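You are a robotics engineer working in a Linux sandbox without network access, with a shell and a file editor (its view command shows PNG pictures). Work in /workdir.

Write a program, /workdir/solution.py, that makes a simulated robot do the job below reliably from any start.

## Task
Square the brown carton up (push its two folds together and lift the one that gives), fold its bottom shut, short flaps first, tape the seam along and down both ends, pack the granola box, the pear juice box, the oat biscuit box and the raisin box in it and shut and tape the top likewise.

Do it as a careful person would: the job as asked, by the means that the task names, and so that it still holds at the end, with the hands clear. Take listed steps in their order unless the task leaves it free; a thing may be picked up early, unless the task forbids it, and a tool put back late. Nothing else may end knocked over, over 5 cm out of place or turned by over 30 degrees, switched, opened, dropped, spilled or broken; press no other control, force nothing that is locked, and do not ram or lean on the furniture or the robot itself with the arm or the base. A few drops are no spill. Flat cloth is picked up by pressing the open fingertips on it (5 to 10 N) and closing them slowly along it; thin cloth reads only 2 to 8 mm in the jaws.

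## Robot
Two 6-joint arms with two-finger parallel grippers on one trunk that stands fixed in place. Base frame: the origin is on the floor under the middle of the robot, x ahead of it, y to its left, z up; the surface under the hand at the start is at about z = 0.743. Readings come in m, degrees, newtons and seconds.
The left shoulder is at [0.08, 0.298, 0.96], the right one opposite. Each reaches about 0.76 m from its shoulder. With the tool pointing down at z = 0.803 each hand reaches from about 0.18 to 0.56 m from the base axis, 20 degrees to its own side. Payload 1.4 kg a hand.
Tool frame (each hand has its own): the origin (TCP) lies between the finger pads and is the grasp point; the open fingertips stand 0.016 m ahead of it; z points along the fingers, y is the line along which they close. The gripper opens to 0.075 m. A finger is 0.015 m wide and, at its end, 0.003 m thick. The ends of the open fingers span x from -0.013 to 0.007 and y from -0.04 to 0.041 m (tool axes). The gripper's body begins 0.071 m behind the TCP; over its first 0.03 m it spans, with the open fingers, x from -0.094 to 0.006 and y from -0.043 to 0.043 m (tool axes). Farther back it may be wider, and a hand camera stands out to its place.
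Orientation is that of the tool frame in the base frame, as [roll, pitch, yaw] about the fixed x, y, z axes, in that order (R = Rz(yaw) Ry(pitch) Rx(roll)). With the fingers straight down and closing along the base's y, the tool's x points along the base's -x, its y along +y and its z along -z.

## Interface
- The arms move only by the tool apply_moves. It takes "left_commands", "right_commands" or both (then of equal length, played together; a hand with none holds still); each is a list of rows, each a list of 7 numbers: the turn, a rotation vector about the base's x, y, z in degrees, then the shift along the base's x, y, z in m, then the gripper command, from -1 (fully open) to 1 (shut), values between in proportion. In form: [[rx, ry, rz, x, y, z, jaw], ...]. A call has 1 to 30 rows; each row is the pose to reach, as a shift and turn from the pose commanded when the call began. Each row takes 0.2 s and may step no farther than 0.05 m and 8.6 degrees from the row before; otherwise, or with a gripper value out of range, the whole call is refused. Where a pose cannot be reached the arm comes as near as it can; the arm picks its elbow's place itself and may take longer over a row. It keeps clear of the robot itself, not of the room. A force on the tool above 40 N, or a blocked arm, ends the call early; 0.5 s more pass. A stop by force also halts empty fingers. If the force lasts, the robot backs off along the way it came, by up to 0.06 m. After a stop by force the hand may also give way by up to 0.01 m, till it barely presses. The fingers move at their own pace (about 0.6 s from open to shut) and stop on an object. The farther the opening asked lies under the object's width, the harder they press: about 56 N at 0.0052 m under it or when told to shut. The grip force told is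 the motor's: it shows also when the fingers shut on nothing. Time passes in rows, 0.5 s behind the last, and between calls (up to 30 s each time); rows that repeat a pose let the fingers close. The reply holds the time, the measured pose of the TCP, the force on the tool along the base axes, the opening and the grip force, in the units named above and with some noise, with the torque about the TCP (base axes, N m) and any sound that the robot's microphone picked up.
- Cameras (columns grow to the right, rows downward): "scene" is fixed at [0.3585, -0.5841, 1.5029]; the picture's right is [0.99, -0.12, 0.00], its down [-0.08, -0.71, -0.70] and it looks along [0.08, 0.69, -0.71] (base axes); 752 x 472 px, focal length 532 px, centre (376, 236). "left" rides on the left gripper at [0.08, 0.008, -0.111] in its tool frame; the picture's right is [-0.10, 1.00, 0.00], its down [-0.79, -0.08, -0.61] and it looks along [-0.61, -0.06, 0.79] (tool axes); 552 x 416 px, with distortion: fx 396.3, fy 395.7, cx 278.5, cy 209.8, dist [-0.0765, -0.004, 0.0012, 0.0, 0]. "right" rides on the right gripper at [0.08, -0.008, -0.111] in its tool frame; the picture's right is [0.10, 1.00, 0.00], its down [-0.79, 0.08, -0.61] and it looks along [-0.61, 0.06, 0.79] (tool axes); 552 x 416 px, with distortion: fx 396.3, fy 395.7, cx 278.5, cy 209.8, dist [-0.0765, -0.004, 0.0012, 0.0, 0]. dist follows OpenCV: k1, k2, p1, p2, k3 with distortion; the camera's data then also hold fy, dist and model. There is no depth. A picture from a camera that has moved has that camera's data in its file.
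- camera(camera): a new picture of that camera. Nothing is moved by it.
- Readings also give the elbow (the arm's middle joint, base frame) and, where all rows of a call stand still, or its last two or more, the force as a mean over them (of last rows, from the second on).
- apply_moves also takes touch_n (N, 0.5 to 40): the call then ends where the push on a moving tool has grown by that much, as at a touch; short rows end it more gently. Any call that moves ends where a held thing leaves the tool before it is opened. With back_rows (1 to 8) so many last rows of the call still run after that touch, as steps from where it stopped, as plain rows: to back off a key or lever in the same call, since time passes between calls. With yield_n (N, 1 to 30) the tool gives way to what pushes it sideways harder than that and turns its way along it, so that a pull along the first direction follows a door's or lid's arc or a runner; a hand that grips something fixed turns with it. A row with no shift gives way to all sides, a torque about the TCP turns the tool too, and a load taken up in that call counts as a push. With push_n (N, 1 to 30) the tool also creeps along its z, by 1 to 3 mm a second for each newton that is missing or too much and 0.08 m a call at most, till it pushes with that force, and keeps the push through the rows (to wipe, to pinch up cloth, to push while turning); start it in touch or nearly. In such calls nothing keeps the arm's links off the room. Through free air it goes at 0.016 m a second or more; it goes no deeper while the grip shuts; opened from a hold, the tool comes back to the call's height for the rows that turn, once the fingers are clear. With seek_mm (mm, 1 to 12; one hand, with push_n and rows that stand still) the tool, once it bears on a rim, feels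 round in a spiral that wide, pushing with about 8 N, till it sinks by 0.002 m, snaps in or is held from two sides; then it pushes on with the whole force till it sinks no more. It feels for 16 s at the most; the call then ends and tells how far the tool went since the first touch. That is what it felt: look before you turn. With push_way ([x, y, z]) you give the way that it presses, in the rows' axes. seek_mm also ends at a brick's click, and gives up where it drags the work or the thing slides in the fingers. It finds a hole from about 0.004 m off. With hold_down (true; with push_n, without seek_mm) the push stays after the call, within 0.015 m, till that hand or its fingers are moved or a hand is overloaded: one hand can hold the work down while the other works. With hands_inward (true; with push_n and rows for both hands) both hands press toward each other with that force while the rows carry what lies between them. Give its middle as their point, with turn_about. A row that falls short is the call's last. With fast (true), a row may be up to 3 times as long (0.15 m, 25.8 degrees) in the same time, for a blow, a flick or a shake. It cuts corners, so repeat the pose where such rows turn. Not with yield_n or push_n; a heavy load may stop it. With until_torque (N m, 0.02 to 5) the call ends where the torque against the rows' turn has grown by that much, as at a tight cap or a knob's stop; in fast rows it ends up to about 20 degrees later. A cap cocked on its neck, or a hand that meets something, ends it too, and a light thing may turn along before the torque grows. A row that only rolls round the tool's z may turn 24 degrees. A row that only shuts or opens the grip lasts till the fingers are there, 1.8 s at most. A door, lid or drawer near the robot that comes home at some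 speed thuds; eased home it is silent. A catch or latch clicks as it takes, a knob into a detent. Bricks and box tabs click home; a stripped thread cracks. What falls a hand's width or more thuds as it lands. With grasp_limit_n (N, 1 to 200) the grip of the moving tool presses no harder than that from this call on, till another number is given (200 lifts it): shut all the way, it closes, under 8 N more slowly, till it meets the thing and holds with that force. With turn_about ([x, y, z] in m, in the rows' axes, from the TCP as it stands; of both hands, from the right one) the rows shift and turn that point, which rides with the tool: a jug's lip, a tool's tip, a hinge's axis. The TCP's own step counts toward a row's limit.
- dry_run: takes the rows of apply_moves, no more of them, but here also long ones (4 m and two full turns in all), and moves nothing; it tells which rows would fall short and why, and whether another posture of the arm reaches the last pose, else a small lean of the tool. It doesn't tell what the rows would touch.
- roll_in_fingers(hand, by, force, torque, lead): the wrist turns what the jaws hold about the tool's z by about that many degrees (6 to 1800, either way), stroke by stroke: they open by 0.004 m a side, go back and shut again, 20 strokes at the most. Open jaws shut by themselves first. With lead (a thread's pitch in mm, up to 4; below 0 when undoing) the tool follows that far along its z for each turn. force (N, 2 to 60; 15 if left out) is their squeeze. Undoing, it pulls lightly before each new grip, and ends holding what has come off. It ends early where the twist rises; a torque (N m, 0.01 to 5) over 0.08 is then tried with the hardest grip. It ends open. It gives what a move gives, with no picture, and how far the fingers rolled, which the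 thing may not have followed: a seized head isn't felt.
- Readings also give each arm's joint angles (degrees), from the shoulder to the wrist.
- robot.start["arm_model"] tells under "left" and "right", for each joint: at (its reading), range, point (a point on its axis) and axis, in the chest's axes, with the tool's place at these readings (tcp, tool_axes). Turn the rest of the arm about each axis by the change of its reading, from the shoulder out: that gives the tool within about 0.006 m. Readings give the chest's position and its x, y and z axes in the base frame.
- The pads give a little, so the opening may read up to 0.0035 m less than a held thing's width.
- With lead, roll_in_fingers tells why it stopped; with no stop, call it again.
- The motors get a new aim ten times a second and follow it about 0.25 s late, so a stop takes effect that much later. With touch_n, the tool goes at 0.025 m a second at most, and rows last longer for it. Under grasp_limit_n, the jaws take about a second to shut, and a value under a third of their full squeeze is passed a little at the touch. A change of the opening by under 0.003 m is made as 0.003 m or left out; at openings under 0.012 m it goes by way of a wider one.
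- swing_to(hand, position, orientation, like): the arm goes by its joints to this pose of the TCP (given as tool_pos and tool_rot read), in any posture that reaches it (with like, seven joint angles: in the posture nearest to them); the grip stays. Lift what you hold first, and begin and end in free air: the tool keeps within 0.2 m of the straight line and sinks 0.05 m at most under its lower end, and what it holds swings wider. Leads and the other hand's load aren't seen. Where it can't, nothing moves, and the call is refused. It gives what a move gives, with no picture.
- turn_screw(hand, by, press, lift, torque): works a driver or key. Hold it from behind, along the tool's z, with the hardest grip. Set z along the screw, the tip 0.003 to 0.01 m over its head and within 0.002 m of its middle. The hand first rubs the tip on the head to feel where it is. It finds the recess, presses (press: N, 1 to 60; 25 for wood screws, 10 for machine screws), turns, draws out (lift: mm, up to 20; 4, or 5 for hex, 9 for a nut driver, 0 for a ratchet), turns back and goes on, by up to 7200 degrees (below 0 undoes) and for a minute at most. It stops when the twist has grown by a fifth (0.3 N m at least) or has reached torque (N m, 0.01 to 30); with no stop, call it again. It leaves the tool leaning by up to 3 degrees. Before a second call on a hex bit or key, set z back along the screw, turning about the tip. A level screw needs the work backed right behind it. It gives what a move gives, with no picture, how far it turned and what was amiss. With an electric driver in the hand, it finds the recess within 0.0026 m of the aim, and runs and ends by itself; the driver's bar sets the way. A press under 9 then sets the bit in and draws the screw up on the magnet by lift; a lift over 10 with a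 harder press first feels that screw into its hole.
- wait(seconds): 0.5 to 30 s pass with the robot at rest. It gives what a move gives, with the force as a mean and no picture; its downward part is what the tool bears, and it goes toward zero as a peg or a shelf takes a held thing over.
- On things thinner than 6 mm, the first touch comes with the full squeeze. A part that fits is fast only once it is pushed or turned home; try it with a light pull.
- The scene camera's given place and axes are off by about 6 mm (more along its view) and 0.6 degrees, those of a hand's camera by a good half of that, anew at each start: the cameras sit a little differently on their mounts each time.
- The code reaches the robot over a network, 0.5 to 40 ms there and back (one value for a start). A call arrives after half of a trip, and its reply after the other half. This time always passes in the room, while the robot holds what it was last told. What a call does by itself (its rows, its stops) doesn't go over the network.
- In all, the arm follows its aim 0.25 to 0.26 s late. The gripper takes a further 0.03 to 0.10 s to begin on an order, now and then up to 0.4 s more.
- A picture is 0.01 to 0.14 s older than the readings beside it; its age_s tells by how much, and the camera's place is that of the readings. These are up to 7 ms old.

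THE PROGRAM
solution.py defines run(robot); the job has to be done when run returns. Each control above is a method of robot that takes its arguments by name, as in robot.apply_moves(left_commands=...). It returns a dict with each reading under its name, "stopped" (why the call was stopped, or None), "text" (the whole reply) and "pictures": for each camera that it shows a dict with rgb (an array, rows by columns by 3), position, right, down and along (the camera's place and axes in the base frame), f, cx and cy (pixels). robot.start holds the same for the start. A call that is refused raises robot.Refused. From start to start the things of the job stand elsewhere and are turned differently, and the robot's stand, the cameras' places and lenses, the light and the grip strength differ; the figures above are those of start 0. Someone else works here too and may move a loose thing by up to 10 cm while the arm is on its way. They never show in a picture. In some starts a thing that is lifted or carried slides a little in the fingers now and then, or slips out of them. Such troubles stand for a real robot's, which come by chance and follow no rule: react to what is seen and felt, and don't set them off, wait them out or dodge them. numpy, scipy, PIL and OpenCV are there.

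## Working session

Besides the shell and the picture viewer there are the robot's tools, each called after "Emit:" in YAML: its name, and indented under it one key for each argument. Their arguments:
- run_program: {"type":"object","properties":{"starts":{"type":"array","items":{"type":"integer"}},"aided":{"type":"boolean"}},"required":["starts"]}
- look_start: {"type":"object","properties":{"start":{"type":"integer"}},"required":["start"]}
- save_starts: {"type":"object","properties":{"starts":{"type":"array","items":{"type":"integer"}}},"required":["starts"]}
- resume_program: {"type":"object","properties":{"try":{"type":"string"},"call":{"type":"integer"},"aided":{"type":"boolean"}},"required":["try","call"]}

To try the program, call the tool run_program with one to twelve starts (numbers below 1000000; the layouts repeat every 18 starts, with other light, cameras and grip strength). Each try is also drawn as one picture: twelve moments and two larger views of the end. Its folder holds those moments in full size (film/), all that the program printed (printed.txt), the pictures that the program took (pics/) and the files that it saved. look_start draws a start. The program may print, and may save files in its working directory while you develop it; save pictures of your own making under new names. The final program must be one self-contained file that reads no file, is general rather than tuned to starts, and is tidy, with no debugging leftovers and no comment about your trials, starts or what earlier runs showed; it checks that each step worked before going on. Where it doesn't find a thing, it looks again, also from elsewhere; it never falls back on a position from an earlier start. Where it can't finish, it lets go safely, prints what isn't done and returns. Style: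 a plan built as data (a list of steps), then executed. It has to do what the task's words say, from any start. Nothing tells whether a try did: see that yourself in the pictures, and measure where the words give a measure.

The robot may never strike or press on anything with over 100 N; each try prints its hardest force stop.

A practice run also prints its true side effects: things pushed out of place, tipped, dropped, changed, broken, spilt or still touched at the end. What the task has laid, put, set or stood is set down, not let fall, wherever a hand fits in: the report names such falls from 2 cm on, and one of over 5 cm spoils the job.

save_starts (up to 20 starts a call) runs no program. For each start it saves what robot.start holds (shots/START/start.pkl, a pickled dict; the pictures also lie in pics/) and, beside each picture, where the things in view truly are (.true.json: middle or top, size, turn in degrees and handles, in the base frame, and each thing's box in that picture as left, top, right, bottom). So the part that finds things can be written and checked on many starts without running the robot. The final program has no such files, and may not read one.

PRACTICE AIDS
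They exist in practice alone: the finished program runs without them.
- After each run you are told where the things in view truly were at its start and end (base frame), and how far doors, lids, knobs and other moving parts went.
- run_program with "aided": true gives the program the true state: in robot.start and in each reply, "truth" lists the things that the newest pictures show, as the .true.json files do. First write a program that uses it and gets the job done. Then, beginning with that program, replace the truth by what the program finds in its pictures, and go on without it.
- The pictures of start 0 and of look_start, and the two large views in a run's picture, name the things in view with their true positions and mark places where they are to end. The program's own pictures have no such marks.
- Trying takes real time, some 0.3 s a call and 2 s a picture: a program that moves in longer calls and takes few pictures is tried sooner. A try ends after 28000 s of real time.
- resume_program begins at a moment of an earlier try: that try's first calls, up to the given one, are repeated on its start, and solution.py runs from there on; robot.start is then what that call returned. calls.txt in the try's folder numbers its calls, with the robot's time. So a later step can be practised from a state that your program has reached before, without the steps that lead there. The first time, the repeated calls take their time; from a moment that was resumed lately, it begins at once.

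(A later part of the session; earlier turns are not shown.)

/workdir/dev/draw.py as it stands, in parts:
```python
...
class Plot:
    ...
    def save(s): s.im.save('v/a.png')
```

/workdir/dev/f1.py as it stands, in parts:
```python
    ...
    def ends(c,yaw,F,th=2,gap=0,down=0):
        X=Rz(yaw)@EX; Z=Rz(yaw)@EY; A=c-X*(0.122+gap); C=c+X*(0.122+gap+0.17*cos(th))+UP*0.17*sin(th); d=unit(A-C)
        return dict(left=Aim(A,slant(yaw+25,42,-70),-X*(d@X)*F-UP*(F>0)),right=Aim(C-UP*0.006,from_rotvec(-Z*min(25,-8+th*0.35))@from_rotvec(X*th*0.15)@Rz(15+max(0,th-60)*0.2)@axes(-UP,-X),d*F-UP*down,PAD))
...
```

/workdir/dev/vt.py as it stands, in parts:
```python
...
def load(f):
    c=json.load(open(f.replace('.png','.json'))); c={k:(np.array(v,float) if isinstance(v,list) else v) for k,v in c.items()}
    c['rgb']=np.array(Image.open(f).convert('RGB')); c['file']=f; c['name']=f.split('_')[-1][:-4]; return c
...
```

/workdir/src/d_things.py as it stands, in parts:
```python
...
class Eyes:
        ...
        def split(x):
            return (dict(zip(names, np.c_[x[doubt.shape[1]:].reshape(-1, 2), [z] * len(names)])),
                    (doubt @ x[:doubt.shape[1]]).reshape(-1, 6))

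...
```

Emit:
run_program:
  starts: [200,201,202,203,204,205,206,207,208,209,210,211]

```text
start 200: the program ran to its end; ended at 1185 s after 621 calls; force stops 0; side effects: none; picture: runs/118_start200/film.png
truly, at the start (base frame, m): brown carton middle [0.471, -0.153, 0.743], turned -104.0 degrees; granola box middle [0.475, 0.088, 0.759], turned 45.0 degrees; brown carton inside top [0.428, -0.142, 0.829], turned -104.0 degrees; pear juice box middle [0.465, 0.225, 0.759], turned -29.0 degrees; oat biscuit box middle [0.628, 0.03, 0.756], turned 21.0 degrees; raisin box middle [0.616, 0.145, 0.753], turned 98.0 degrees; brown carton front bottom flap middle [0.38, -0.131, 0.743], turned to 0.0 degrees (shut 90.0, open 0.0); brown carton left bottom flap middle [0.392, -0.098, 0.75], turned to 0.0 degrees (shut 90.0, open 0.0); brown carton back bottom flap middle [0.34, -0.296, 0.753], turned to 0.0 degrees (shut 90.0, open 0.0); brown carton right bottom flap middle [0.335, -0.331, 0.746], turned to -0.0 degrees (shut 90.0, open 0.0); brown carton left wall middle [0.48, -0.119, 0.75], turned to 2.0 degrees (shut 90.0, open 0.0); brown carton back wall middle [0.431, -0.318, 0.753], turned to 178.0 degrees (shut 90.0, open 0.0); brown carton right wall middle [0.423, -0.352, 0.746], turned to 2.0 degrees (shut 90.0, open 0.0); brown carton left top flap middle [0.567, -0.14, 0.75], turned to 0.0 degrees (shut 90.0, open 0.0); brown carton front top flap middle [0.562, -0.175, 0.743], turned to 0.0 degrees (shut 90.0, open 0.0); brown carton back top flap middle [0.522, -0.34, 0.753], turned to 0.0 degrees (shut 90.0, open 0.0)
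truly, at the end (base frame, m): brown carton middle [0.482, -0.093, 0.793], turned -45.0 degrees; brown carton back wall middle [0.36, -0.216, 0.793], turned to 90.2 degrees (shut 90.0, open 0.0); brown carton back top flap middle [0.391, -0.186, 0.844], turned to 90.2 degrees (shut 90.0, open 0.0)
truly, parts that move: brown carton front bottom flap turns from 90 (shut) to 0 (open) degrees: 0 at the start, -1.8 to 90.3 on the way, 90 at the end; brown carton left bottom flap turns from 90 (shut) to 0 (open) degrees: 0 at the start, -0.8 to 106.9 on the way, 89.7 at the end; brown carton back bottom flap turns from 90 (shut) to 0 (open) degrees: 0 at the start, -8.2 to 90.3 on the way, 90 at the end; brown carton right bottom flap turns from 90 (shut) to 0 (open) degrees: -0 at the start, -0 to 106.6 on the way, 89.7 at the end; brown carton left wall turns from 90 (shut) to 0 (open) degrees: 2 at the start, 2 to 134.9 on the way, 89.8 at the end; brown carton back wall turns from 90 (shut) to 0 (open) degrees: 178 at the start, 45.1 to 178 on the way, 90.2 at the end; brown carton right wall turns from 90 (shut) to 0 (open) degrees: 2 at the start, 2 to 134.9 on the way, 89.8 at the end; brown carton left top flap turns from 90 (shut) to 0 (open) degrees: 0 at the start, 0 to 106.9 on the way, 89.9 at the end

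start 201: the program ran to its end; ended at 1172 s after 617 calls; force stops 0; side effects: none; picture: runs/118_start201/film.png
truly, at the start (base frame, m): brown carton middle [0.484, -0.186, 0.749], turned -100.0 degrees; granola box middle [0.429, 0.091, 0.765], turned 172.0 degrees; brown carton inside top [0.44, -0.178, 0.835], turned -100.0 degrees; pear juice box middle [0.491, 0.217, 0.765], turned -103.0 degrees; oat biscuit box middle [0.663, 0.006, 0.762], turned 170.0 degrees; raisin box middle [0.556, 0.002, 0.759], turned -91.0 degrees; brown carton left bottom flap middle [0.401, -0.136, 0.756], turned to 0.0 degrees (shut 90.0, open 0.0); brown carton front bottom flap middle [0.391, -0.169, 0.749], turned to 0.0 degrees (shut 90.0, open 0.0); brown carton left wall middle [0.49, -0.151, 0.756], turned to 2.0 degrees (shut 90.0, open 0.0); brown carton back bottom flap middle [0.362, -0.337, 0.759], turned to 0.0 degrees (shut 90.0, open 0.0); brown carton back wall middle [0.455, -0.353, 0.759], turned to 178.0 degrees (shut 90.0, open 0.0); brown carton left top flap middle [0.578, -0.166, 0.756], turned to 0.0 degrees (shut 90.0, open 0.0); brown carton front top flap middle [0.576, -0.202, 0.749], turned to 0.0 degrees (shut 90.0, open 0.0); brown carton back top flap middle [0.547, -0.369, 0.759], turned to 0.0 degrees (shut 90.0, open 0.0)
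truly, at the end (base frame, m): brown carton middle [0.493, -0.089, 0.799], turned -44.0 degrees; brown carton back wall middle [0.372, -0.214, 0.799], turned to 90.3 degrees (shut 90.0, open 0.0); brown carton back top flap middle [0.402, -0.183, 0.85], turned to 90.2 degrees (shut 90.0, open 0.0); red tape gun middle [0.429, -0.629, 0.776], turned 0.0 degrees
truly, parts that move: brown carton left bottom flap turns from 90 (shut) to 0 (open) degrees: 0 at the start, -0.3 to 106 on the way, 89.7 at the end; brown carton front bottom flap turns from 90 (shut) to 0 (open) degrees: 0 at the start, 0 to 90.3 on the way, 90 at the end; brown carton left wall turns from 90 (shut) to 0 (open) degrees: 2 at the start, 2 to 135 on the way, 89.7 at the end; brown carton back bottom flap turns from 90 (shut) to 0 (open) degrees: 0 at the start, -8.9 to 90.3 on the way, 90 at the end; brown carton back wall turns from 90 (shut) to 0 (open) degrees: 178 at the start, 45 to 178 on the way, 90.3 at the end; brown carton left top flap turns from 90 (shut) to 0 (open) degrees: 0 at the start, -0.1 to 105.9 on the way, 89.9 at the end; brown carton front top flap turns from 90 (shut) to 0 (open) degrees: 0 at the start, -9.7 to 90.3 on the way, 90.2 at the end; brown carton back top flap turns from 90 (shut) to 0 (open) degrees: 0 at the start, -1.1 to 90.3 on the way, 90.2 at the end

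start 202: the program ran to its end; ended at 1292 s after 699 calls; force stops 0; side effects: none; picture: runs/118_start202/film.png
truly, at the start (base frame, m): brown carton middle [0.505, -0.282, 0.743], turned -80.0 degrees; granola box middle [0.441, -0.017, 0.759], turned -67.0 degrees; brown carton inside top [0.462, -0.29, 0.83], turned -80.0 degrees; pear juice box middle [0.522, 0.103, 0.759], turned -131.0 degrees; oat biscuit box middle [0.594, -0.067, 0.756], turned 130.0 degrees; raisin box middle [0.649, 0.049, 0.753], turned -95.0 degrees; brown carton left bottom flap middle [0.411, -0.264, 0.75], turned to 0.0 degrees (shut 90.0, open 0.0); brown carton front bottom flap middle [0.413, -0.299, 0.743], turned to 0.0 degrees (shut 90.0, open 0.0); brown carton left wall middle [0.499, -0.248, 0.75], turned to 2.0 degrees (shut 90.0, open 0.0); brown carton back bottom flap middle [0.443, -0.466, 0.753], turned to 0.0 degrees (shut 90.0, open 0.0); brown carton back wall middle [0.536, -0.449, 0.753], turned to 178.0 degrees (shut 90.0, open 0.0); brown carton left top flap middle [0.588, -0.232, 0.75], turned to 0.0 degrees (shut 90.0, open 0.0); brown carton front top flap middle [0.598, -0.265, 0.743], turned to 0.0 degrees (shut 90.0, open 0.0); brown carton back top flap middle [0.628, -0.433, 0.753], turned to 0.0 degrees (shut 90.0, open 0.0)
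truly, at the end (base frame, m): brown carton middle [0.484, -0.09, 0.794], turned -42.0 degrees; brown carton back wall middle [0.369, -0.221, 0.794], turned to 90.3 degrees (shut 90.0, open 0.0); brown carton back top flap middle [0.398, -0.188, 0.844], turned to 90.2 degrees (shut 90.0, open 0.0)
truly, parts that move: brown carton left bottom flap turns from 90 (shut) to 0 (open) degrees: 0 at the start, -0.1 to 106.9 on the way, 89.7 at the end; brown carton front bottom flap turns from 90 (shut) to 0 (open) degrees: 0 at the start, -1.7 to 90.3 on the way, 90 at the end; brown carton left wall turns from 90 (shut) to 0 (open) degrees: 2 at the start, 2 to 135 on the way, 89.7 at the end; brown carton back bottom flap turns from 90 (shut) to 0 (open) degrees: 0 at the start, -8.4 to 90.3 on the way, 90 at the end; brown carton back wall turns from 90 (shut) to 0 (open) degrees: 178 at the start, 45 to 178 on the way, 90.3 at the end; brown carton left top flap turns from 90 (shut) to 0 (open) degrees: 0 at the start, -1.7 to 106.5 on the way, 90 at the end; brown carton front top flap turns from 90 (shut) to 0 (open) degrees: 0 at the start, -7.6 to 90.3 on the way, 90.2 at the end; brown carton back top flap turns from 90 (shut) to 0 (open) degrees: 0 at the start, -1.3 to 90.3 on the way, 90.2 at the end

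start 203: the program ran to its end; ended at 1362 s after 752 calls; force stops 0; side effects: none; picture: runs/118_start203/film.png
truly, at the start (base frame, m): brown carton middle [0.464, -0.256, 0.743], turned -101.0 degrees; granola box middle [0.457, -0.068, 0.759], turned -99.0 degrees; brown carton inside top [0.42, -0.248, 0.829], turned -101.0 degrees; pear juice box middle [0.517, 0.076, 0.759], turned 100.0 degrees; oat biscuit box middle [0.692, -0.052, 0.756], turned -109.0 degrees; raisin box middle [0.614, 0.085, 0.753], turned 103.0 degrees; brown carton front bottom flap middle [0.372, -0.239, 0.743], turned to 0.0 degrees (shut 90.0, open 0.0); brown carton left bottom flap middle [0.382, -0.205, 0.75], turned to 0.0 degrees (shut 90.0, open 0.0); brown carton back bottom flap middle [0.34, -0.406, 0.753], turned to 0.0 degrees (shut 90.0, open 0.0); brown carton left wall middle [0.47, -0.222, 0.75], turned to 2.0 degrees (shut 90.0, open 0.0); brown carton back wall middle [0.433, -0.423, 0.753], turned to 178.0 degrees (shut 90.0, open 0.0); brown carton front top flap middle [0.556, -0.274, 0.743], turned to 0.0 degrees (shut 90.0, open 0.0); brown carton left top flap middle [0.559, -0.238, 0.75], turned to 0.0 degrees (shut 90.0, open 0.0); brown carton back top flap middle [0.525, -0.44, 0.753], turned to 0.0 degrees (shut 90.0, open 0.0)
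truly, at the end (base frame, m): brown carton middle [0.492, -0.091, 0.793], turned -45.0 degrees; brown carton back wall middle [0.368, -0.213, 0.793], turned to 90.3 degrees (shut 90.0, open 0.0); brown carton back top flap middle [0.399, -0.183, 0.844], turned to 90.2 degrees (shut 90.0, open 0.0)
truly, parts that move: brown carton front bottom flap turns from 90 (shut) to 0 (open) degrees: 0 at the start, -0.5 to 90.3 on the way, 90 at the end; brown carton left bottom flap turns from 90 (shut) to 0 (open) degrees: 0 at the start, -0.9 to 107.3 on the way, 89.7 at the end; brown carton back bottom flap turns from 90 (shut) to 0 (open) degrees: 0 at the start, -8.1 to 90.3 on the way, 90 at the end; brown carton left wall turns from 90 (shut) to 0 (open) degrees: 2 at the start, 2 to 135 on the way, 89.7 at the end; brown carton back wall turns from 90 (shut) to 0 (open) degrees: 178 at the start, 45 to 178 on the way, 90.3 at the end; brown carton front top flap turns from 90 (shut) to 0 (open) degrees: 0 at the start, -8.1 to 90.3 on the way, 89.7 at the end; brown carton left top flap turns from 90 (shut) to 0 (open) degrees: 0 at the start, 0 to 107.3 on the way, 89.9 at the end; brown carton back top flap turns from 90 (shut) to 0 (open) degrees: 0 at the start, -2 to 90.3 on the way, 90.2 at the end
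square the carton up: the granola box has been moved

start 204: the program ran to its end; ended at 1119 s after 590 calls; force stops 0; side effects: none; picture: runs/118_start204/film.png
truly, at the start (base frame, m): brown carton middle [0.402, -0.086, 0.735], turned -83.0 degrees; granola box middle [0.474, 0.133, 0.751], turned 169.0 degrees; brown carton inside top [0.358, -0.092, 0.821], turned -83.0 degrees; pear juice box middle [0.35, 0.105, 0.751], turned 166.0 degrees; oat biscuit box middle [0.487, 0.321, 0.748], turned -23.0 degrees; raisin box middle [0.331, 0.196, 0.745], turned 13.0 degrees; brown carton left bottom flap middle [0.308, -0.063, 0.742], turned to 0.0 degrees (shut 90.0, open 0.0); brown carton front bottom flap middle [0.309, -0.098, 0.735], turned to 0.0 degrees (shut 90.0, open 0.0); brown carton left wall middle [0.398, -0.051, 0.742], turned to 2.0 degrees (shut 90.0, open 0.0); brown carton back bottom flap middle [0.33, -0.267, 0.745], turned to 0.0 degrees (shut 90.0, open 0.0); brown carton back wall middle [0.423, -0.255, 0.745], turned to 178.0 degrees (shut 90.0, open 0.0); brown carton left top flap middle [0.487, -0.04, 0.742], turned to 0.0 degrees (shut 90.0, open 0.0); brown carton right bottom flap middle [0.338, -0.301, 0.738], turned to -0.0 degrees (shut 90.0, open 0.0); brown carton front top flap middle [0.495, -0.075, 0.735], turned to 0.0 degrees (shut 90.0, open 0.0); brown carton right wall middle [0.428, -0.29, 0.738], turned to 2.0 degrees (shut 90.0, open 0.0); brown carton back top flap middle [0.516, -0.243, 0.745], turned to 0.0 degrees (shut 90.0, open 0.0)
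truly, at the end (base frame, m): brown carton middle [0.493, -0.089, 0.785], turned -46.0 degrees; brown carton back wall middle [0.368, -0.209, 0.785], turned to 90.1 degrees (shut 90.0, open 0.0); brown carton back top flap middle [0.399, -0.179, 0.836], turned to 90.2 degrees (shut 90.0, open 0.0); red tape gun middle [0.475, -0.524, 0.762], turned 17.0 degrees
truly, parts that move: brown carton left bottom flap turns from 90 (shut) to 0 (open) degrees: 0 at the start, -1 to 106.3 on the way, 89.7 at the end; brown carton front bottom flap turns from 90 (shut) to 0 (open) degrees: 0 at the start, 0 to 90.3 on the way, 90 at the end; brown carton left wall turns from 90 (shut) to 0 (open) degrees: 2 at the start, 2 to 135 on the way, 89.9 at the end; brown carton back bottom flap turns from 90 (shut) to 0 (open) degrees: 0 at the start, -9 to 90.3 on the way, 90 at the end; brown carton back wall turns from 90 (shut) to 0 (open) degrees: 178 at the start, 45 to 178 on the way, 90.1 at the end; brown carton left top flap turns from 90 (shut) to 0 (open) degrees: 0 at the start, 0 to 106.8 on the way, 90 at the end; brown carton right bottom flap turns from 90 (shut) to 0 (open) degrees: -0 at the start, -0 to 106.7 on the way, 89.7 at the end; brown carton front top flap turns from 90 (shut) to 0 (open) degrees: 0 at the start, -7.3 to 90.3 on the way, 90.2 at the end

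start 205: the program ran to its end; ended at 1263 s after 678 calls; force stops 0; side effects: none; picture: runs/118_start205/film.png
truly, at the start (base frame, m): brown carton middle [0.374, -0.223, 0.751], turned -72.0 degrees; granola box middle [0.455, 0.072, 0.767], turned 160.0 degrees; brown carton inside top [0.332, -0.237, 0.838], turned -72.0 degrees; pear juice box middle [0.431, 0.187, 0.767], turned 52.0 degrees; oat biscuit box middle [0.611, 0.049, 0.764], turned 30.0 degrees; raisin box middle [0.744, 0.069, 0.761], turned 168.0 degrees; brown carton left bottom flap middle [0.278, -0.218, 0.758], turned to 0.0 degrees (shut 90.0, open 0.0); brown carton left wall middle [0.363, -0.189, 0.758], turned to 2.0 degrees (shut 90.0, open 0.0); brown carton front bottom flap middle [0.285, -0.252, 0.751], turned to 0.0 degrees (shut 90.0, open 0.0); brown carton left top flap middle [0.448, -0.161, 0.758], turned to 0.0 degrees (shut 90.0, open 0.0); brown carton front top flap middle [0.463, -0.193, 0.751], turned to 0.0 degrees (shut 90.0, open 0.0); brown carton back bottom flap middle [0.339, -0.413, 0.761], turned to 0.0 degrees (shut 90.0, open 0.0); brown carton back wall middle [0.428, -0.384, 0.761], turned to 178.0 degrees (shut 90.0, open 0.0); brown carton back top flap middle [0.517, -0.354, 0.761], turned to 0.0 degrees (shut 90.0, open 0.0)
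truly, at the end (base frame, m): brown carton middle [0.488, -0.096, 0.802], turned -45.0 degrees; brown carton back wall middle [0.365, -0.219, 0.802], turned to 90.2 degrees (shut 90.0, open 0.0); brown carton back top flap middle [0.396, -0.188, 0.852], turned to 90.2 degrees (shut 90.0, open 0.0); red tape gun middle [0.432, -0.607, 0.778], turned 10.0 degrees
truly, parts that move: brown carton left bottom flap turns from 90 (shut) to 0 (open) degrees: 0 at the start, -1.1 to 106.4 on the way, 89.7 at the end; brown carton left wall turns from 90 (shut) to 0 (open) degrees: 2 at the start, 2 to 135 on the way, 89.8 at the end; brown carton front bottom flap turns from 90 (shut) to 0 (open) degrees: 0 at the start, -1.9 to 90.3 on the way, 90 at the end; brown carton left top flap turns from 90 (shut) to 0 (open) degrees: 0 at the start, 0 to 106.2 on the way, 90 at the end; brown carton front top flap turns from 90 (shut) to 0 (open) degrees: 0 at the start, -7.1 to 90.3 on the way, 90.3 at the end; brown carton back bottom flap turns from 90 (shut) to 0 (open) degrees: 0 at the start, -9.1 to 90.3 on the way, 90 at the end; brown carton back wall turns from 90 (shut) to 0 (open) degrees: 178 at the start, 45 to 178 on the way, 90.2 at the end; brown carton back top flap turns from 90 (shut) to 0 (open) degrees: 0 at the start, -0.1 to 90.3 on the way, 90.2 at the end

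start 206: the program ran to its end; ended at 1274 s after 679 calls; force stops 0; side effects: none; picture: runs/118_start206/film.png
truly, at the start (base frame, m): brown carton middle [0.52, -0.119, 0.751], turned -95.0 degrees; granola box middle [0.469, 0.092, 0.767], turned -4.0 degrees; brown carton inside top [0.475, -0.114, 0.838], turned -95.0 degrees; pear juice box middle [0.456, 0.198, 0.767], turned 29.0 degrees; oat biscuit box middle [0.599, 0.143, 0.764], turned -136.0 degrees; raisin box middle [0.708, 0.174, 0.761], turned 159.0 degrees; brown carton front bottom flap middle [0.426, -0.11, 0.751], turned to 0.0 degrees (shut 90.0, open 0.0); brown carton left bottom flap middle [0.433, -0.075, 0.758], turned to 0.0 degrees (shut 90.0, open 0.0); brown carton back bottom flap middle [0.41, -0.279, 0.761], turned to 0.0 degrees (shut 90.0, open 0.0); brown carton left wall middle [0.523, -0.084, 0.758], turned to 2.0 degrees (shut 90.0, open 0.0); brown carton back wall middle [0.504, -0.288, 0.761], turned to 178.0 degrees (shut 90.0, open 0.0); brown carton left top flap middle [0.613, -0.092, 0.758], turned to 0.0 degrees (shut 90.0, open 0.0); brown carton front top flap middle [0.613, -0.127, 0.751], turned to 0.0 degrees (shut 90.0, open 0.0); brown carton back top flap middle [0.597, -0.296, 0.761], turned to 0.0 degrees (shut 90.0, open 0.0)
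truly, at the end (base frame, m): brown carton middle [0.487, -0.092, 0.802], turned -46.0 degrees; brown carton back wall middle [0.362, -0.213, 0.802], turned to 90.3 degrees (shut 90.0, open 0.0); brown carton back top flap middle [0.393, -0.183, 0.852], turned to 90.2 degrees (shut 90.0, open 0.0); brown carton right top flap middle [0.479, -0.209, 0.848], turned to 90.0 degrees (shut 90.0, open 0.0)
truly, parts that move: brown carton front bottom flap turns from 90 (shut) to 0 (open) degrees: 0 at the start, -2.5 to 90.3 on the way, 90 at the end; brown carton left bottom flap turns from 90 (shut) to 0 (open) degrees: 0 at the start, -1 to 106.3 on the way, 89.7 at the end; brown carton back bottom flap turns from 90 (shut) to 0 (open) degrees: 0 at the start, -8.2 to 90.3 on the way, 90 at the end; brown carton left wall turns from 90 (shut) to 0 (open) degrees: 2 at the start, 2 to 135 on the way, 89.7 at the end; brown carton back wall turns from 90 (shut) to 0 (open) degrees: 178 at the start, 45 to 178 on the way, 90.3 at the end; brown carton left top flap turns from 90 (shut) to 0 (open) degrees: 0 at the start, -0.1 to 105.5 on the way, 90 at the end; brown carton front top flap turns from 90 (shut) to 0 (open) degrees: 0 at the start, -9.5 to 90.3 on the way, 90.3 at the end; brown carton back top flap turns from 90 (shut) to 0 (open) degrees: 0 at the start, 0 to 90.3 on the way, 90.2 at the end
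tape the top: the arms have stopped: stopped in row 6 (right hand): the held thing left the tool; the commanded pose is now the measured one

start 207: the program ran to its end; ended at 1201 s after 620 calls; force stops 0; side effects: none; picture: runs/118_start207/film.png
truly, at the start (base frame, m): brown carton middle [0.365, -0.075, 0.734], turned 9.0 degrees; granola box middle [0.4, 0.212, 0.75], turned 151.0 degrees; brown carton inside top [0.371, -0.119, 0.821], turned 9.0 degrees; pear juice box middle [0.235, 0.341, 0.75], turned -132.0 degrees; oat biscuit box middle [0.328, 0.377, 0.747], turned 97.0 degrees; raisin box middle [0.472, 0.366, 0.744], turned -48.0 degrees; brown carton left top flap middle [0.316, 0.009, 0.741], turned to 0.0 degrees (shut 90.0, open 0.0); brown carton left wall middle [0.33, -0.08, 0.741], turned to 2.0 degrees (shut 90.0, open 0.0); brown carton front top flap middle [0.351, 0.018, 0.734], turned to 0.0 degrees (shut 90.0, open 0.0); brown carton left bottom flap middle [0.343, -0.169, 0.741], turned to 0.0 degrees (shut 90.0, open 0.0); brown carton front bottom flap middle [0.379, -0.167, 0.734], turned to 0.0 degrees (shut 90.0, open 0.0); brown carton back top flap middle [0.519, 0.044, 0.744], turned to 0.0 degrees (shut 90.0, open 0.0); brown carton back wall middle [0.533, -0.049, 0.744], turned to 178.0 degrees (shut 90.0, open 0.0); brown carton back bottom flap middle [0.547, -0.142, 0.744], turned to 0.0 degrees (shut 90.0, open 0.0); brown carton right bottom flap middle [0.581, -0.133, 0.737], turned to 0.0 degrees (shut 90.0, open 0.0)
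truly, at the end (base frame, m): brown carton middle [0.484, -0.096, 0.785], turned -45.0 degrees; brown carton back wall middle [0.362, -0.219, 0.785], turned to 90.1 degrees (shut 90.0, open 0.0); brown carton back top flap middle [0.392, -0.188, 0.835], turned to 90.2 degrees (shut 90.0, open 0.0)
truly, parts that move: brown carton left top flap turns from 90 (shut) to 0 (open) degrees: 0 at the start, 0 to 107 on the way, 90 at the end; brown carton left wall turns from 90 (shut) to 0 (open) degrees: 2 at the start, 2 to 135 on the way, 89.9 at the end; brown carton front top flap turns from 90 (shut) to 0 (open) degrees: 0 at the start, -8 to 90.3 on the way, 90.2 at the end; brown carton left bottom flap turns from 90 (shut) to 0 (open) degrees: 0 at the start, -1 to 108.7 on the way, 89.7 at the end; brown carton front bottom flap turns from 90 (shut) to 0 (open) degrees: 0 at the start, -4 to 90.3 on the way, 90 at the end; brown carton back top flap turns from 90 (shut) to 0 (open) degrees: 0 at the start, -1.6 to 90.3 on the way, 90.2 at the end; brown carton back wall turns from 90 (shut) to 0 (open) degrees: 178 at the start, 45 to 178 on the way, 90.1 at the end; brown carton back bottom flap turns from 90 (shut) to 0 (open) degrees: 0 at the start, -8.8 to 90.3 on the way, 90 at the end

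start 208: the program ran to its end; ended at 1063 s after 538 calls; force stops 0; side effects: none; picture: runs/118_start208/film.png
truly, at the start (base frame, m): brown carton middle [0.364, -0.276, 0.742], turned -94.0 degrees; granola box middle [0.351, -0.088, 0.758], turned 98.0 degrees; brown carton inside top [0.32, -0.273, 0.828], turned -94.0 degrees; pear juice box middle [0.283, 0.075, 0.758], turned -99.0 degrees; oat biscuit box middle [0.392, 0.126, 0.755], turned 177.0 degrees; raisin box middle [0.532, 0.096, 0.752], turned -110.0 degrees; brown carton left bottom flap middle [0.277, -0.235, 0.749], turned to 0.0 degrees (shut 90.0, open 0.0); brown carton front bottom flap middle [0.271, -0.27, 0.742], turned to 0.0 degrees (shut 90.0, open 0.0); brown carton left wall middle [0.367, -0.241, 0.749], turned to 2.0 degrees (shut 90.0, open 0.0); brown carton back bottom flap middle [0.26, -0.439, 0.751], turned to 0.0 degrees (shut 90.0, open 0.0); brown carton back wall middle [0.354, -0.445, 0.751], turned to 178.0 degrees (shut 90.0, open 0.0); brown carton right bottom flap middle [0.262, -0.475, 0.745], turned to -0.0 degrees (shut 90.0, open 0.0); brown carton left top flap middle [0.456, -0.246, 0.749], turned to 0.0 degrees (shut 90.0, open 0.0); brown carton front top flap middle [0.458, -0.282, 0.742], turned to 0.0 degrees (shut 90.0, open 0.0); brown carton right wall middle [0.352, -0.481, 0.745], turned to 2.0 degrees (shut 90.0, open 0.0); brown carton back top flap middle [0.447, -0.451, 0.751], turned to 0.0 degrees (shut 90.0, open 0.0)
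truly, at the end (base frame, m): brown carton middle [0.496, -0.09, 0.792], turned -46.0 degrees; brown carton back wall middle [0.372, -0.212, 0.792], turned to 90.2 degrees (shut 90.0, open 0.0); brown carton back top flap middle [0.403, -0.182, 0.843], turned to 90.2 degrees (shut 90.0, open 0.0); red tape gun middle [0.357, -0.71, 0.769], turned 7.0 degrees
truly, parts that move: brown carton left bottom flap turns from 90 (shut) to 0 (open) degrees: 0 at the start, -0.1 to 107.1 on the way, 89.7 at the end; brown carton front bottom flap turns from 90 (shut) to 0 (open) degrees: 0 at the start, 0 to 90.3 on the way, 90 at the end; brown carton left wall turns from 90 (shut) to 0 (open) degrees: 2 at the start, 2 to 135 on the way, 89.8 at the end; brown carton back bottom flap turns from 90 (shut) to 0 (open) degrees: 0 at the start, -8.6 to 90.3 on the way, 90 at the end; brown carton back wall turns from 90 (shut) to 0 (open) degrees: 178 at the start, 45 to 178 on the way, 90.2 at the end; brown carton right bottom flap turns from 90 (shut) to 0 (open) degrees: -0 at the start, -0 to 107.1 on the way, 89.7 at the end; brown carton left top flap turns from 90 (shut) to 0 (open) degrees: 0 at the start, -1.4 to 107.1 on the way, 90 at the end; brown carton front top flap turns from 90 (shut) to 0 (open) degrees: 0 at the start, -7.2 to 90.3 on the way, 90.2 at the end

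start 209: the program ran to its end; ended at 524 s after 259 calls; force stops 0; side effects: none; picture: runs/118_start209/film.png
truly, at the start (base frame, m): brown carton middle [0.353, -0.126, 0.751], turned -149.0 degrees; granola box middle [0.69, 0.018, 0.767], turned 14.0 degrees; brown carton inside top [0.33, -0.088, 0.838], turned -149.0 degrees; pear juice box middle [0.363, 0.12, 0.767], turned -122.0 degrees; oat biscuit box middle [0.633, -0.071, 0.764], turned -38.0 degrees; raisin box middle [0.49, 0.172, 0.761], turned -73.0 degrees; brown carton left wall middle [0.383, -0.108, 0.758], turned to 2.0 degrees (shut 90.0, open 0.0); brown carton back wall middle [0.208, -0.215, 0.761], turned to 178.0 degrees (shut 90.0, open 0.0); brown carton front top flap middle [0.402, -0.206, 0.751], turned to 0.0 degrees (shut 90.0, open 0.0); brown carton front bottom flap middle [0.304, -0.046, 0.751], turned to 0.0 degrees (shut 90.0, open 0.0); brown carton left top flap middle [0.43, -0.185, 0.758], turned to 0.0 degrees (shut 90.0, open 0.0); brown carton left bottom flap middle [0.336, -0.031, 0.758], turned to 0.0 degrees (shut 90.0, open 0.0); brown carton back top flap middle [0.257, -0.295, 0.761], turned to 0.0 degrees (shut 90.0, open 0.0); brown carton back bottom flap middle [0.159, -0.135, 0.761], turned to 0.0 degrees (shut 90.0, open 0.0); leaflet middle [0.538, -0.353, 0.882], turned -135.0 degrees
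truly, at the end (base frame, m): brown carton middle [0.307, -0.004, 0.751], turned -115.0 degrees; granola box middle [0.673, 0.091, 0.767], turned 7.0 degrees; brown carton inside top [0.266, 0.016, 0.838], turned -115.0 degrees; pear juice box middle [0.598, 0.188, 0.767], turned -162.0 degrees; oat biscuit box middle [0.544, 0.291, 0.764], turned -1.0 degrees; raisin box middle [0.546, 0.094, 0.761], turned -82.0 degrees; red tape gun middle [0.178, -0.573, 0.778], turned -9.0 degrees; brown carton back top flap middle [0.318, -0.197, 0.761], turned to 0.4 degrees (shut 90.0, open 0.0); brown carton back wall middle [0.234, -0.157, 0.761], turned to 178.0 degrees (shut 90.0, open 0.0); leaflet middle [0.538, -0.353, 0.882], turned -135.0 degrees; brown carton back bottom flap middle [0.149, -0.117, 0.761], turned to 0.0 degrees (shut 90.0, open 0.0)
truly, parts that move: brown carton left wall turns from 90 (shut) to 0 (open) degrees: 2 at the start, 2 to 2 on the way, 2 at the end; brown carton back wall turns from 90 (shut) to 0 (open) degrees: 178 at the start, 178 to 178 on the way, 178 at the end; brown carton front top flap turns from 90 (shut) to 0 (open) degrees: 0 at the start, 0 to 0 on the way, -0 at the end; brown carton front bottom flap turns from 90 (shut) to 0 (open) degrees: 0 at the start, 0 to 0 on the way, 0 at the end; brown carton left top flap turns from 90 (shut) to 0 (open) degrees: 0 at the start, 0 to 0.3 on the way, 0.3 at the end; brown carton left bottom flap turns from 90 (shut) to 0 (open) degrees: 0 at the start, 0 to 0 on the way, 0 at the end; brown carton back top flap turns from 90 (shut) to 0 (open) degrees: 0 at the start, 0 to 0.4 on the way, 0.4 at the end; brown carton back bottom flap turns from 90 (shut) to 0 (open) degrees: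 0 at the start, 0 to 0 on the way, 0 at the end
square the carton up: there is no way to slide the carton
square the carton up: there is no way to slide the carton
square the carton up: there is no way to slide the carton
square the carton up: there is no way to slide the carton
square the carton up: there is no way to slide the carton
square the carton up: there is no way to slide the carton
square the carton up: there is no way to slide the carton
square the carton up: there is no way to slide the carton
square the carton up: there is no way to slide the carton
square the carton up: there is no way to slide the carton
Not done: square the carton up; stand it up, bottom uppermost; fold the short bottom flaps; fold the long bottom flaps; tape the bottom; turn the carton over; pack a box; pack a box; pack a box; pack a box; fold the short top flaps; fold the long top flaps; tape the top; put the tape gun back

start 210: the program ran to its end; ended at 1414 s after 768 calls; force stops 0; side effects: none; picture: runs/118_start210/film.png
truly, at the start (base frame, m): brown carton middle [0.495, -0.036, 0.75], turned -62.0 degrees; granola box middle [0.344, 0.219, 0.766], turned -9.0 degrees; brown carton inside top [0.456, -0.057, 0.836], turned -62.0 degrees; pear juice box middle [0.446, 0.391, 0.766], turned 91.0 degrees; oat biscuit box middle [0.566, 0.263, 0.763], turned -65.0 degrees; raisin box middle [0.481, 0.158, 0.76], turned 22.0 degrees; brown carton left bottom flap middle [0.4, -0.048, 0.756], turned to 0.0 degrees (shut 90.0, open 0.0); brown carton front bottom flap middle [0.413, -0.081, 0.75], turned to 0.0 degrees (shut 90.0, open 0.0); brown carton left wall middle [0.479, -0.005, 0.756], turned to 2.0 degrees (shut 90.0, open 0.0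); brown carton back bottom flap middle [0.494, -0.23, 0.759], turned to 0.0 degrees (shut 90.0, open 0.0); brown carton left top flap middle [0.558, 0.037, 0.756], turned to 0.0 degrees (shut 90.0, open 0.0); brown carton right bottom flap middle [0.514, -0.259, 0.753], turned to -0.0 degrees (shut 90.0, open 0.0); brown carton front top flap middle [0.578, 0.008, 0.75], turned to 0.0 degrees (shut 90.0, open 0.0); brown carton back wall middle [0.576, -0.186, 0.759], turned to 178.0 degrees (shut 90.0, open 0.0); brown carton right wall middle [0.593, -0.217, 0.753], turned to 2.0 degrees (shut 90.0, open 0.0)
truly, at the end (base frame, m): brown carton middle [0.5, -0.091, 0.8], turned -46.0 degrees; brown carton back wall middle [0.375, -0.212, 0.8], turned to 90.3 degrees (shut 90.0, open 0.0); brown carton back top flap middle [0.406, -0.182, 0.851], turned to 90.2 degrees (shut 90.0, open 0.0)
truly, parts that move: brown carton left bottom flap turns from 90 (shut) to 0 (open) degrees: 0 at the start, -0.1 to 106.8 on the way, 89.7 at the end; brown carton front bottom flap turns from 90 (shut) to 0 (open) degrees: 0 at the start, -1.4 to 90.3 on the way, 90 at the end; brown carton left wall turns from 90 (shut) to 0 (open) degrees: 2 at the start, 2 to 135 on the way, 89.7 at the end; brown carton back bottom flap turns from 90 (shut) to 0 (open) degrees: 0 at the start, -9 to 90.3 on the way, 90 at the end; brown carton left top flap turns from 90 (shut) to 0 (open) degrees: 0 at the start, 0 to 106.6 on the way, 90 at the end; brown carton right bottom flap turns from 90 (shut) to 0 (open) degrees: -0 at the start, -0 to 106.3 on the way, 89.7 at the end; brown carton front top flap turns from 90 (shut) to 0 (open) degrees: 0 at the start, -7.9 to 90.3 on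 the way, 90.3 at the end; brown carton back wall turns from 90 (shut) to 0 (open) degrees: 178 at the start, 45 to 178 on the way, 90.3 at the end
tape the top: the arms have stopped: stopped in row 12 (right hand): the held thing left the tool; the commanded pose is now the measured one

start 211: the program ran to its end; ended at 1107 s after 577 calls; force stops 0; side effects: none; picture: runs/118_start211/film.png
truly, at the start (base frame, m): brown carton middle [0.49, -0.171, 0.738], turned -110.0 degrees; granola box middle [0.317, 0.078, 0.755], turned 130.0 degrees; brown carton inside top [0.448, -0.156, 0.825], turned -110.0 degrees; pear juice box middle [0.561, 0.255, 0.755], turned -98.0 degrees; oat biscuit box middle [0.454, 0.033, 0.752], turned -169.0 degrees; raisin box middle [0.366, 0.197, 0.749], turned 85.0 degrees; brown carton front bottom flap middle [0.402, -0.139, 0.738], turned to 0.0 degrees (shut 90.0, open 0.0); brown carton left bottom flap middle [0.417, -0.107, 0.745], turned to 0.0 degrees (shut 90.0, open 0.0); brown carton back bottom flap middle [0.344, -0.299, 0.748], turned to 0.0 degrees (shut 90.0, open 0.0); brown carton left wall middle [0.502, -0.137, 0.745], turned to 2.0 degrees (shut 90.0, open 0.0); brown carton right bottom flap middle [0.336, -0.333, 0.741], turned to -0.0 degrees (shut 90.0, open 0.0); brown carton back wall middle [0.433, -0.331, 0.748], turned to 178.0 degrees (shut 90.0, open 0.0); brown carton right wall middle [0.421, -0.364, 0.741], turned to 2.0 degrees (shut 90.0, open 0.0); brown carton left top flap middle [0.586, -0.168, 0.745], turned to 0.0 degrees (shut 90.0, open 0.0); brown carton front top flap middle [0.578, -0.202, 0.738], turned to 0.0 degrees (shut 90.0, open 0.0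); brown carton back top flap middle [0.521, -0.362, 0.748], turned to 0.0 degrees (shut 90.0, open 0.0)
truly, at the end (base frame, m): brown carton middle [0.5, -0.09, 0.789], turned -48.0 degrees; brown carton back wall middle [0.372, -0.208, 0.789], turned to 90.2 degrees (shut 90.0, open 0.0); brown carton back top flap middle [0.404, -0.179, 0.84], turned to 90.2 degrees (shut 90.0, open 0.0)
truly, parts that move: brown carton front bottom flap turns from 90 (shut) to 0 (open) degrees: 0 at the start, -1 to 90.3 on the way, 90 at the end; brown carton left bottom flap turns from 90 (shut) to 0 (open) degrees: 0 at the start, -0.1 to 107 on the way, 89.7 at the end; brown carton back bottom flap turns from 90 (shut) to 0 (open) degrees: 0 at the start, -9.4 to 90.3 on the way, 90 at the end; brown carton left wall turns from 90 (shut) to 0 (open) degrees: 2 at the start, 2 to 135 on the way, 89.8 at the end; brown carton right bottom flap turns from 90 (shut) to 0 (open) degrees: -0 at the start, -0.2 to 106.7 on the way, 89.7 at the end; brown carton back wall turns from 90 (shut) to 0 (open) degrees: 178 at the start, 45 to 178 on the way, 90.2 at the end; brown carton right wall turns from 90 (shut) to 0 (open) degrees: 2 at the start, 2 to 135 on the way, 89.8 at the end; brown carton left top flap turns from 90 (shut) to 0 (open) degrees: 0 at the start, 0 to 107.5 on the way, 90 at the end
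```

```bash
cd /workdir; cp solution.py old/final_118.py; ls runs/118_start200 runs/118_start200/film; ls runs/118_start200/pics | tail -14; cat mont.py; cat dev/seam.py
```

```text
runs/118_start200:
calls.txt
film
film.png
pics
printed.txt
solution.py

runs/118_start200/film:
00_0s.png
01_87s.png
02_268s.png
03_410s.png
04_543s.png
05_681s.png
06_786s.png
07_801s.png
08_907s.png
09_1006s.png
10_1155s.png
11_1185s.png
639_left.json
639_left.png
640_right.json
640_right.png
641_scene.json
641_scene.png
643_right.json
643_right.png
644_scene.json
644_scene.png
647_right.json
647_right.png
648_scene.json
648_scene.png
import sys
from PIL import Image, ImageDraw
def mont(files, out, cols=3, scale=1.0):
    ims=[Image.open(f).convert('RGB') for f in files]
    w=int(max(i.width for i in ims)*scale); h=int(max(i.height for i in ims)*scale)
    rows=(len(ims)+cols-1)//cols
    M=Image.new('RGB',(w*cols,h*rows))
    for k,i in enumerate(ims):
        j=i.resize((int(i.width*scale),int(i.height*scale)),Image.LANCZOS)
        ImageDraw.Draw(j).text((3,3),'/'.join(files[k].split('/')[-3:]),fill=(255,255,0))
        M.paste(j,((k%cols)*w,(k//cols)*h))
    M.save(out)
if __name__=='__main__':
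    mont(sys.argv[4:],sys.argv[1],int(sys.argv[2]),float(sys.argv[3]))
# unrolled seam pictures: seam([(run,index),...])
def view_of(run,i):
    p,j,f=pic_of(glob.glob('runs/%s*'%run)[0],i); v=View(p[0],j,p[3]['op'],p[3]['balls']); v.correct(p[3]['error']); return v,j,p,f
def seam(L,carton=None):
    rows=[]
    for run,i in L:
        v,j,p,f=view_of(run,i); c=carton or thaw(p[3]['carton'])
        h=(LENGTH+CARD)/2; x,s=np.meshgrid(np.arange(-.06,.06,.0008),np.arange(-h-.11,h+.11,.00028),indexing='ij')
        P=c.centre+vec(x,np.clip(s,-h,h),(HEIGHT+CARD)/2-np.maximum(0,abs(s)-h))@c.R.T
        im=sample(j['rgb'],v.project(P)); im=np.uint8(255*(im/255)**.6)
        for d in np.arange(0,.105,.01):
            for sg in (-1,1): im[:6+6*(round(d*100)%5==0),int((sg*(h+d)+h+.11)/.00028)]=255
        im=Image.fromarray(im); ImageDraw.Draw(im).text((700,2),f[5:],fill='yellow'); rows.append(np.array(im))
    Image.fromarray(np.vstack(rows)).save('v/a.png')
```

```bash
cd /workdir && cat > ends.py <<'E'
import sys,glob,json,numpy as np
from PIL import Image,ImageDraw
# ends.py runNo : per start the last left-camera picture (tape check of the top) -> v/a.png
D=sorted(glob.glob('runs/%s*'%sys.argv[1]),key=lambda d:int(d.split('start')[1])); W,H=400,301
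M=Image.new('RGB',(4*W,H*-(-len(D)//4)))
for k,d in enumerate(D):
    f=sorted(glob.glob(d+'/pics/*_left.png'),key=lambda f:int(f.split('/')[-1].split('_')[0]))[-1]
    im=Image.open(f).convert('RGB').point(lambda x:255*(x/255)**.75).resize((W,H),Image.LANCZOS); ImageDraw.Draw(im).text((3,3),f[5:],fill='yellow'); M.paste(im,(k%4*W,k//4*H))
M.save('v/a.png')
E
python3 ends.py 118; head -c 1500 runs/118_start200/calls.txt; cat runs/118_start200/pics/639_left.json
```

```text
1 5.1 s apply_moves
2 5.1 s camera
3 5.2 s camera
4 5.2 s camera
5 7.2 s apply_moves
6 7.2 s camera
7 7.3 s camera
8 9.5 s apply_moves
9 9.5 s camera
10 9.6 s camera
11 11.7 s apply_moves
12 11.8 s camera
13 11.8 s camera
14 13.8 s apply_moves
15 13.8 s camera
16 13.9 s camera
17 13.9 s camera
18 17.9 s apply_moves
19 17.9 s camera
20 18.0 s camera
21 20.5 s apply_moves
22 20.6 s camera
23 20.6 s camera
24 23.2 s apply_moves
25 23.2 s camera
26 23.3 s camera
27 43.7 s apply_moves
28 43.8 s camera
29 43.8 s camera
30 45.5 s apply_moves
31 46.6 s apply_moves
32 46.7 s camera
33 46.7 s camera
34 51.6 s apply_moves
35 54.4 s apply_moves
36 56.1 s apply_moves
37 60.7 s apply_moves
38 61.7 s apply_moves
39 64.5 s apply_moves
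40 65.8 s apply_moves
41 67.1 s apply_moves
42 70.1 s apply_moves
43 70.2 s camera
44 70.2 s camera
45 73.6 s apply_moves
46 74.6 s apply_moves
47 75.5 s apply_moves
48 77.5 s apply_moves
49 79.4 s apply_moves
50 80.7 s apply_moves
51 80.8 s camera
52 80.8 s camera
53 82.1 s apply_moves
54 84.0 s apply_moves
55 85.4 s apply_moves
56 86.9 s apply_moves
57 87.0 s camera
58 87.0 s camera
59 90.3 s apply_moves
60 90.4 s camera
61 90.4 s camera
62 93.1 s apply_moves
63 93.1 s camera
64 93.2 s camera
65 95.0 s apply_moves
66 96.0 s apply_moves
67 96.0 s camera
68 96.1 s camera
69 100.7 s apply_moves
70 103.7 s apply_moves
71 105.4 s apply_moves
72 110.4 s apply_moves
73 111.3 s apply_moves
74 114.1 s apply_moves
75 115.4 s apply_moves
76 116.7 s apply_moves
77 119.9 {"position": [0.1306, 0.225, 1.1875], "right": [0.8373, 0.5451, 0.0417], "down": [0.211, -0.3926, 0.8952], "along": [0.5043, -0.7407, -0.4438], "f": 396.3, "cx": 278.5, "cy": 209.8, "fy": 395.7, "dist": [-0.0765, -0.004, 0.0012, 0.0, 0], "model": "radial", "age_s": 0.045}
```

View /workdir/v/a.png

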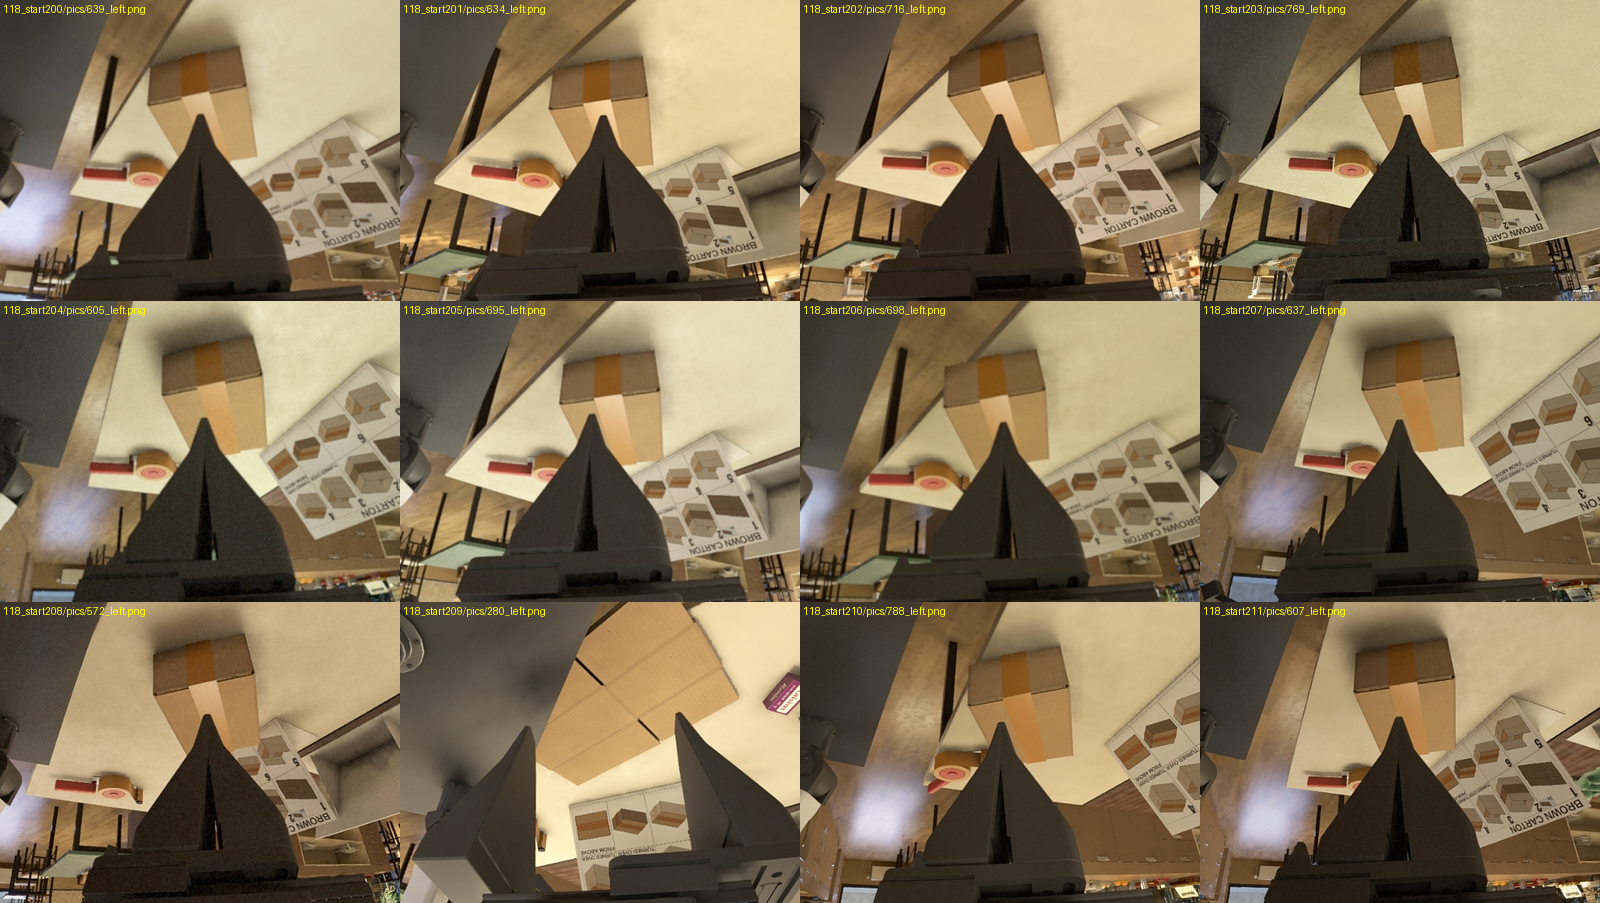

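View /workdir/runs/118_start210/film.png

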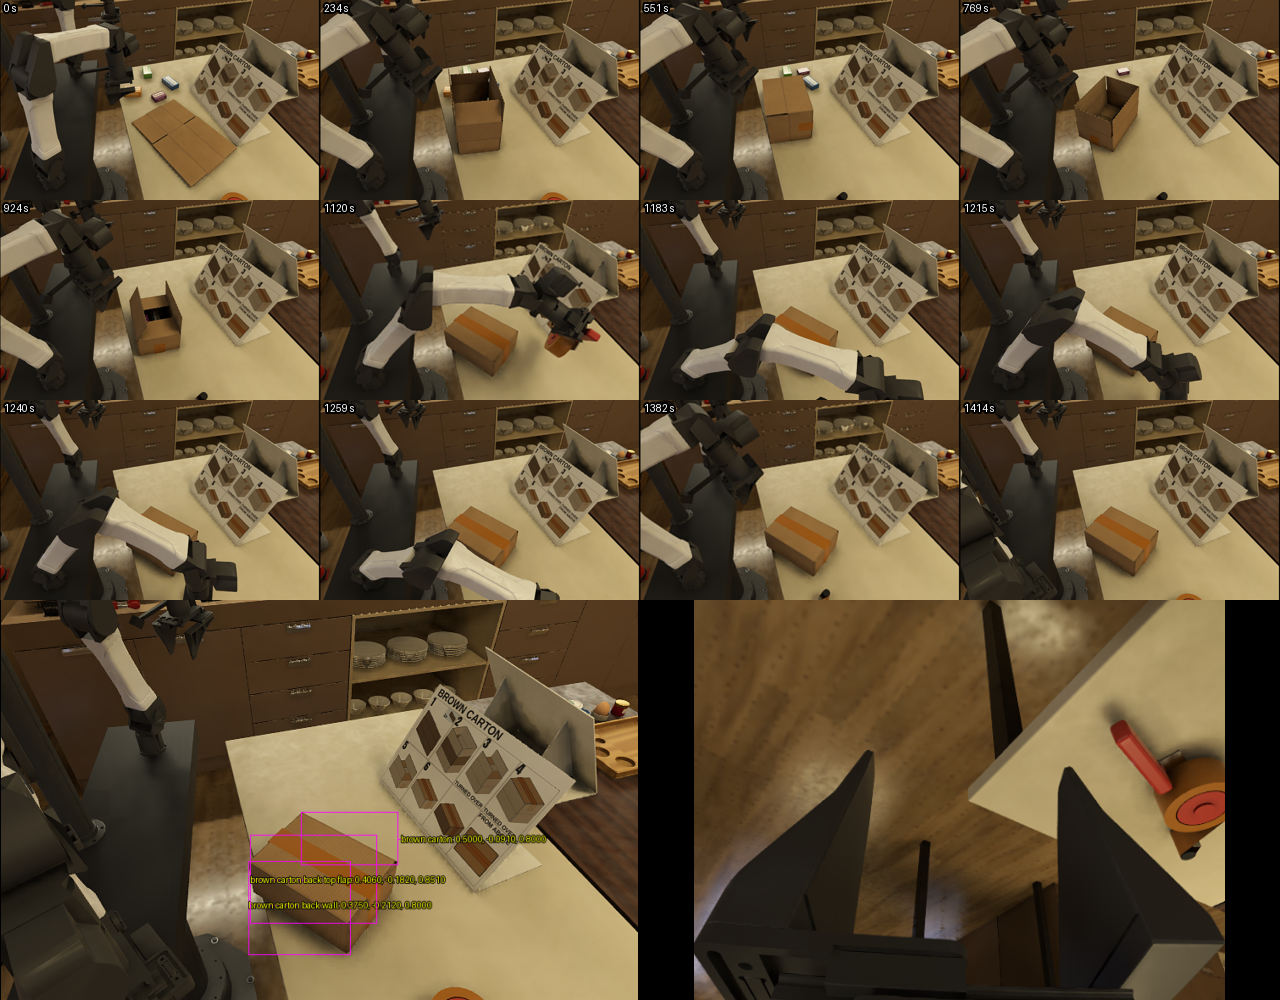

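```bash
cd /workdir && cat > ends2.py <<'E'
import sys,glob,json,numpy as np,cv2
from PIL import Image,ImageDraw
# ends2.py runNo : per start the last film frame, cropped round the carton -> v/b.png
D=sorted(glob.glob('runs/%s*'%sys.argv[1]),key=lambda d:int(d.split('start')[1])); W=390
M=Image.new('RGB',(4*W,300*-(-len(D)//4)))
for k,d in enumerate(D):
    f=sorted(glob.glob(d+'/film/*.png'))[-1]; j=json.load(open(d+'/pics/000_scene.json')) if glob.glob(d+'/pics/000_scene.json') else json.load(open(glob.glob(d+'/pics/*_scene.json')[0]))
    im=Image.open(f).convert('RGB'); s=im.width/752; p=np.array([.49,-.092,.79])-j['position']; u=np.array([p@j['right'],p@j['down']])/(p@j['along'])*j['f']+(j['cx'],j['cy'])
    im=im.crop(tuple(np.r_[u-(104,80),u+(104,80)]*s)).point(lambda x:255*(x/255)**.6).resize((W,300),Image.LANCZOS); ImageDraw.Draw(im).text((3,3),f[5:],fill='yellow'); M.paste(im,(k%4*W,k//4*300))
M.save('v/b.png')
E
python3 ends2.py 118
```

```text
(no output)
```

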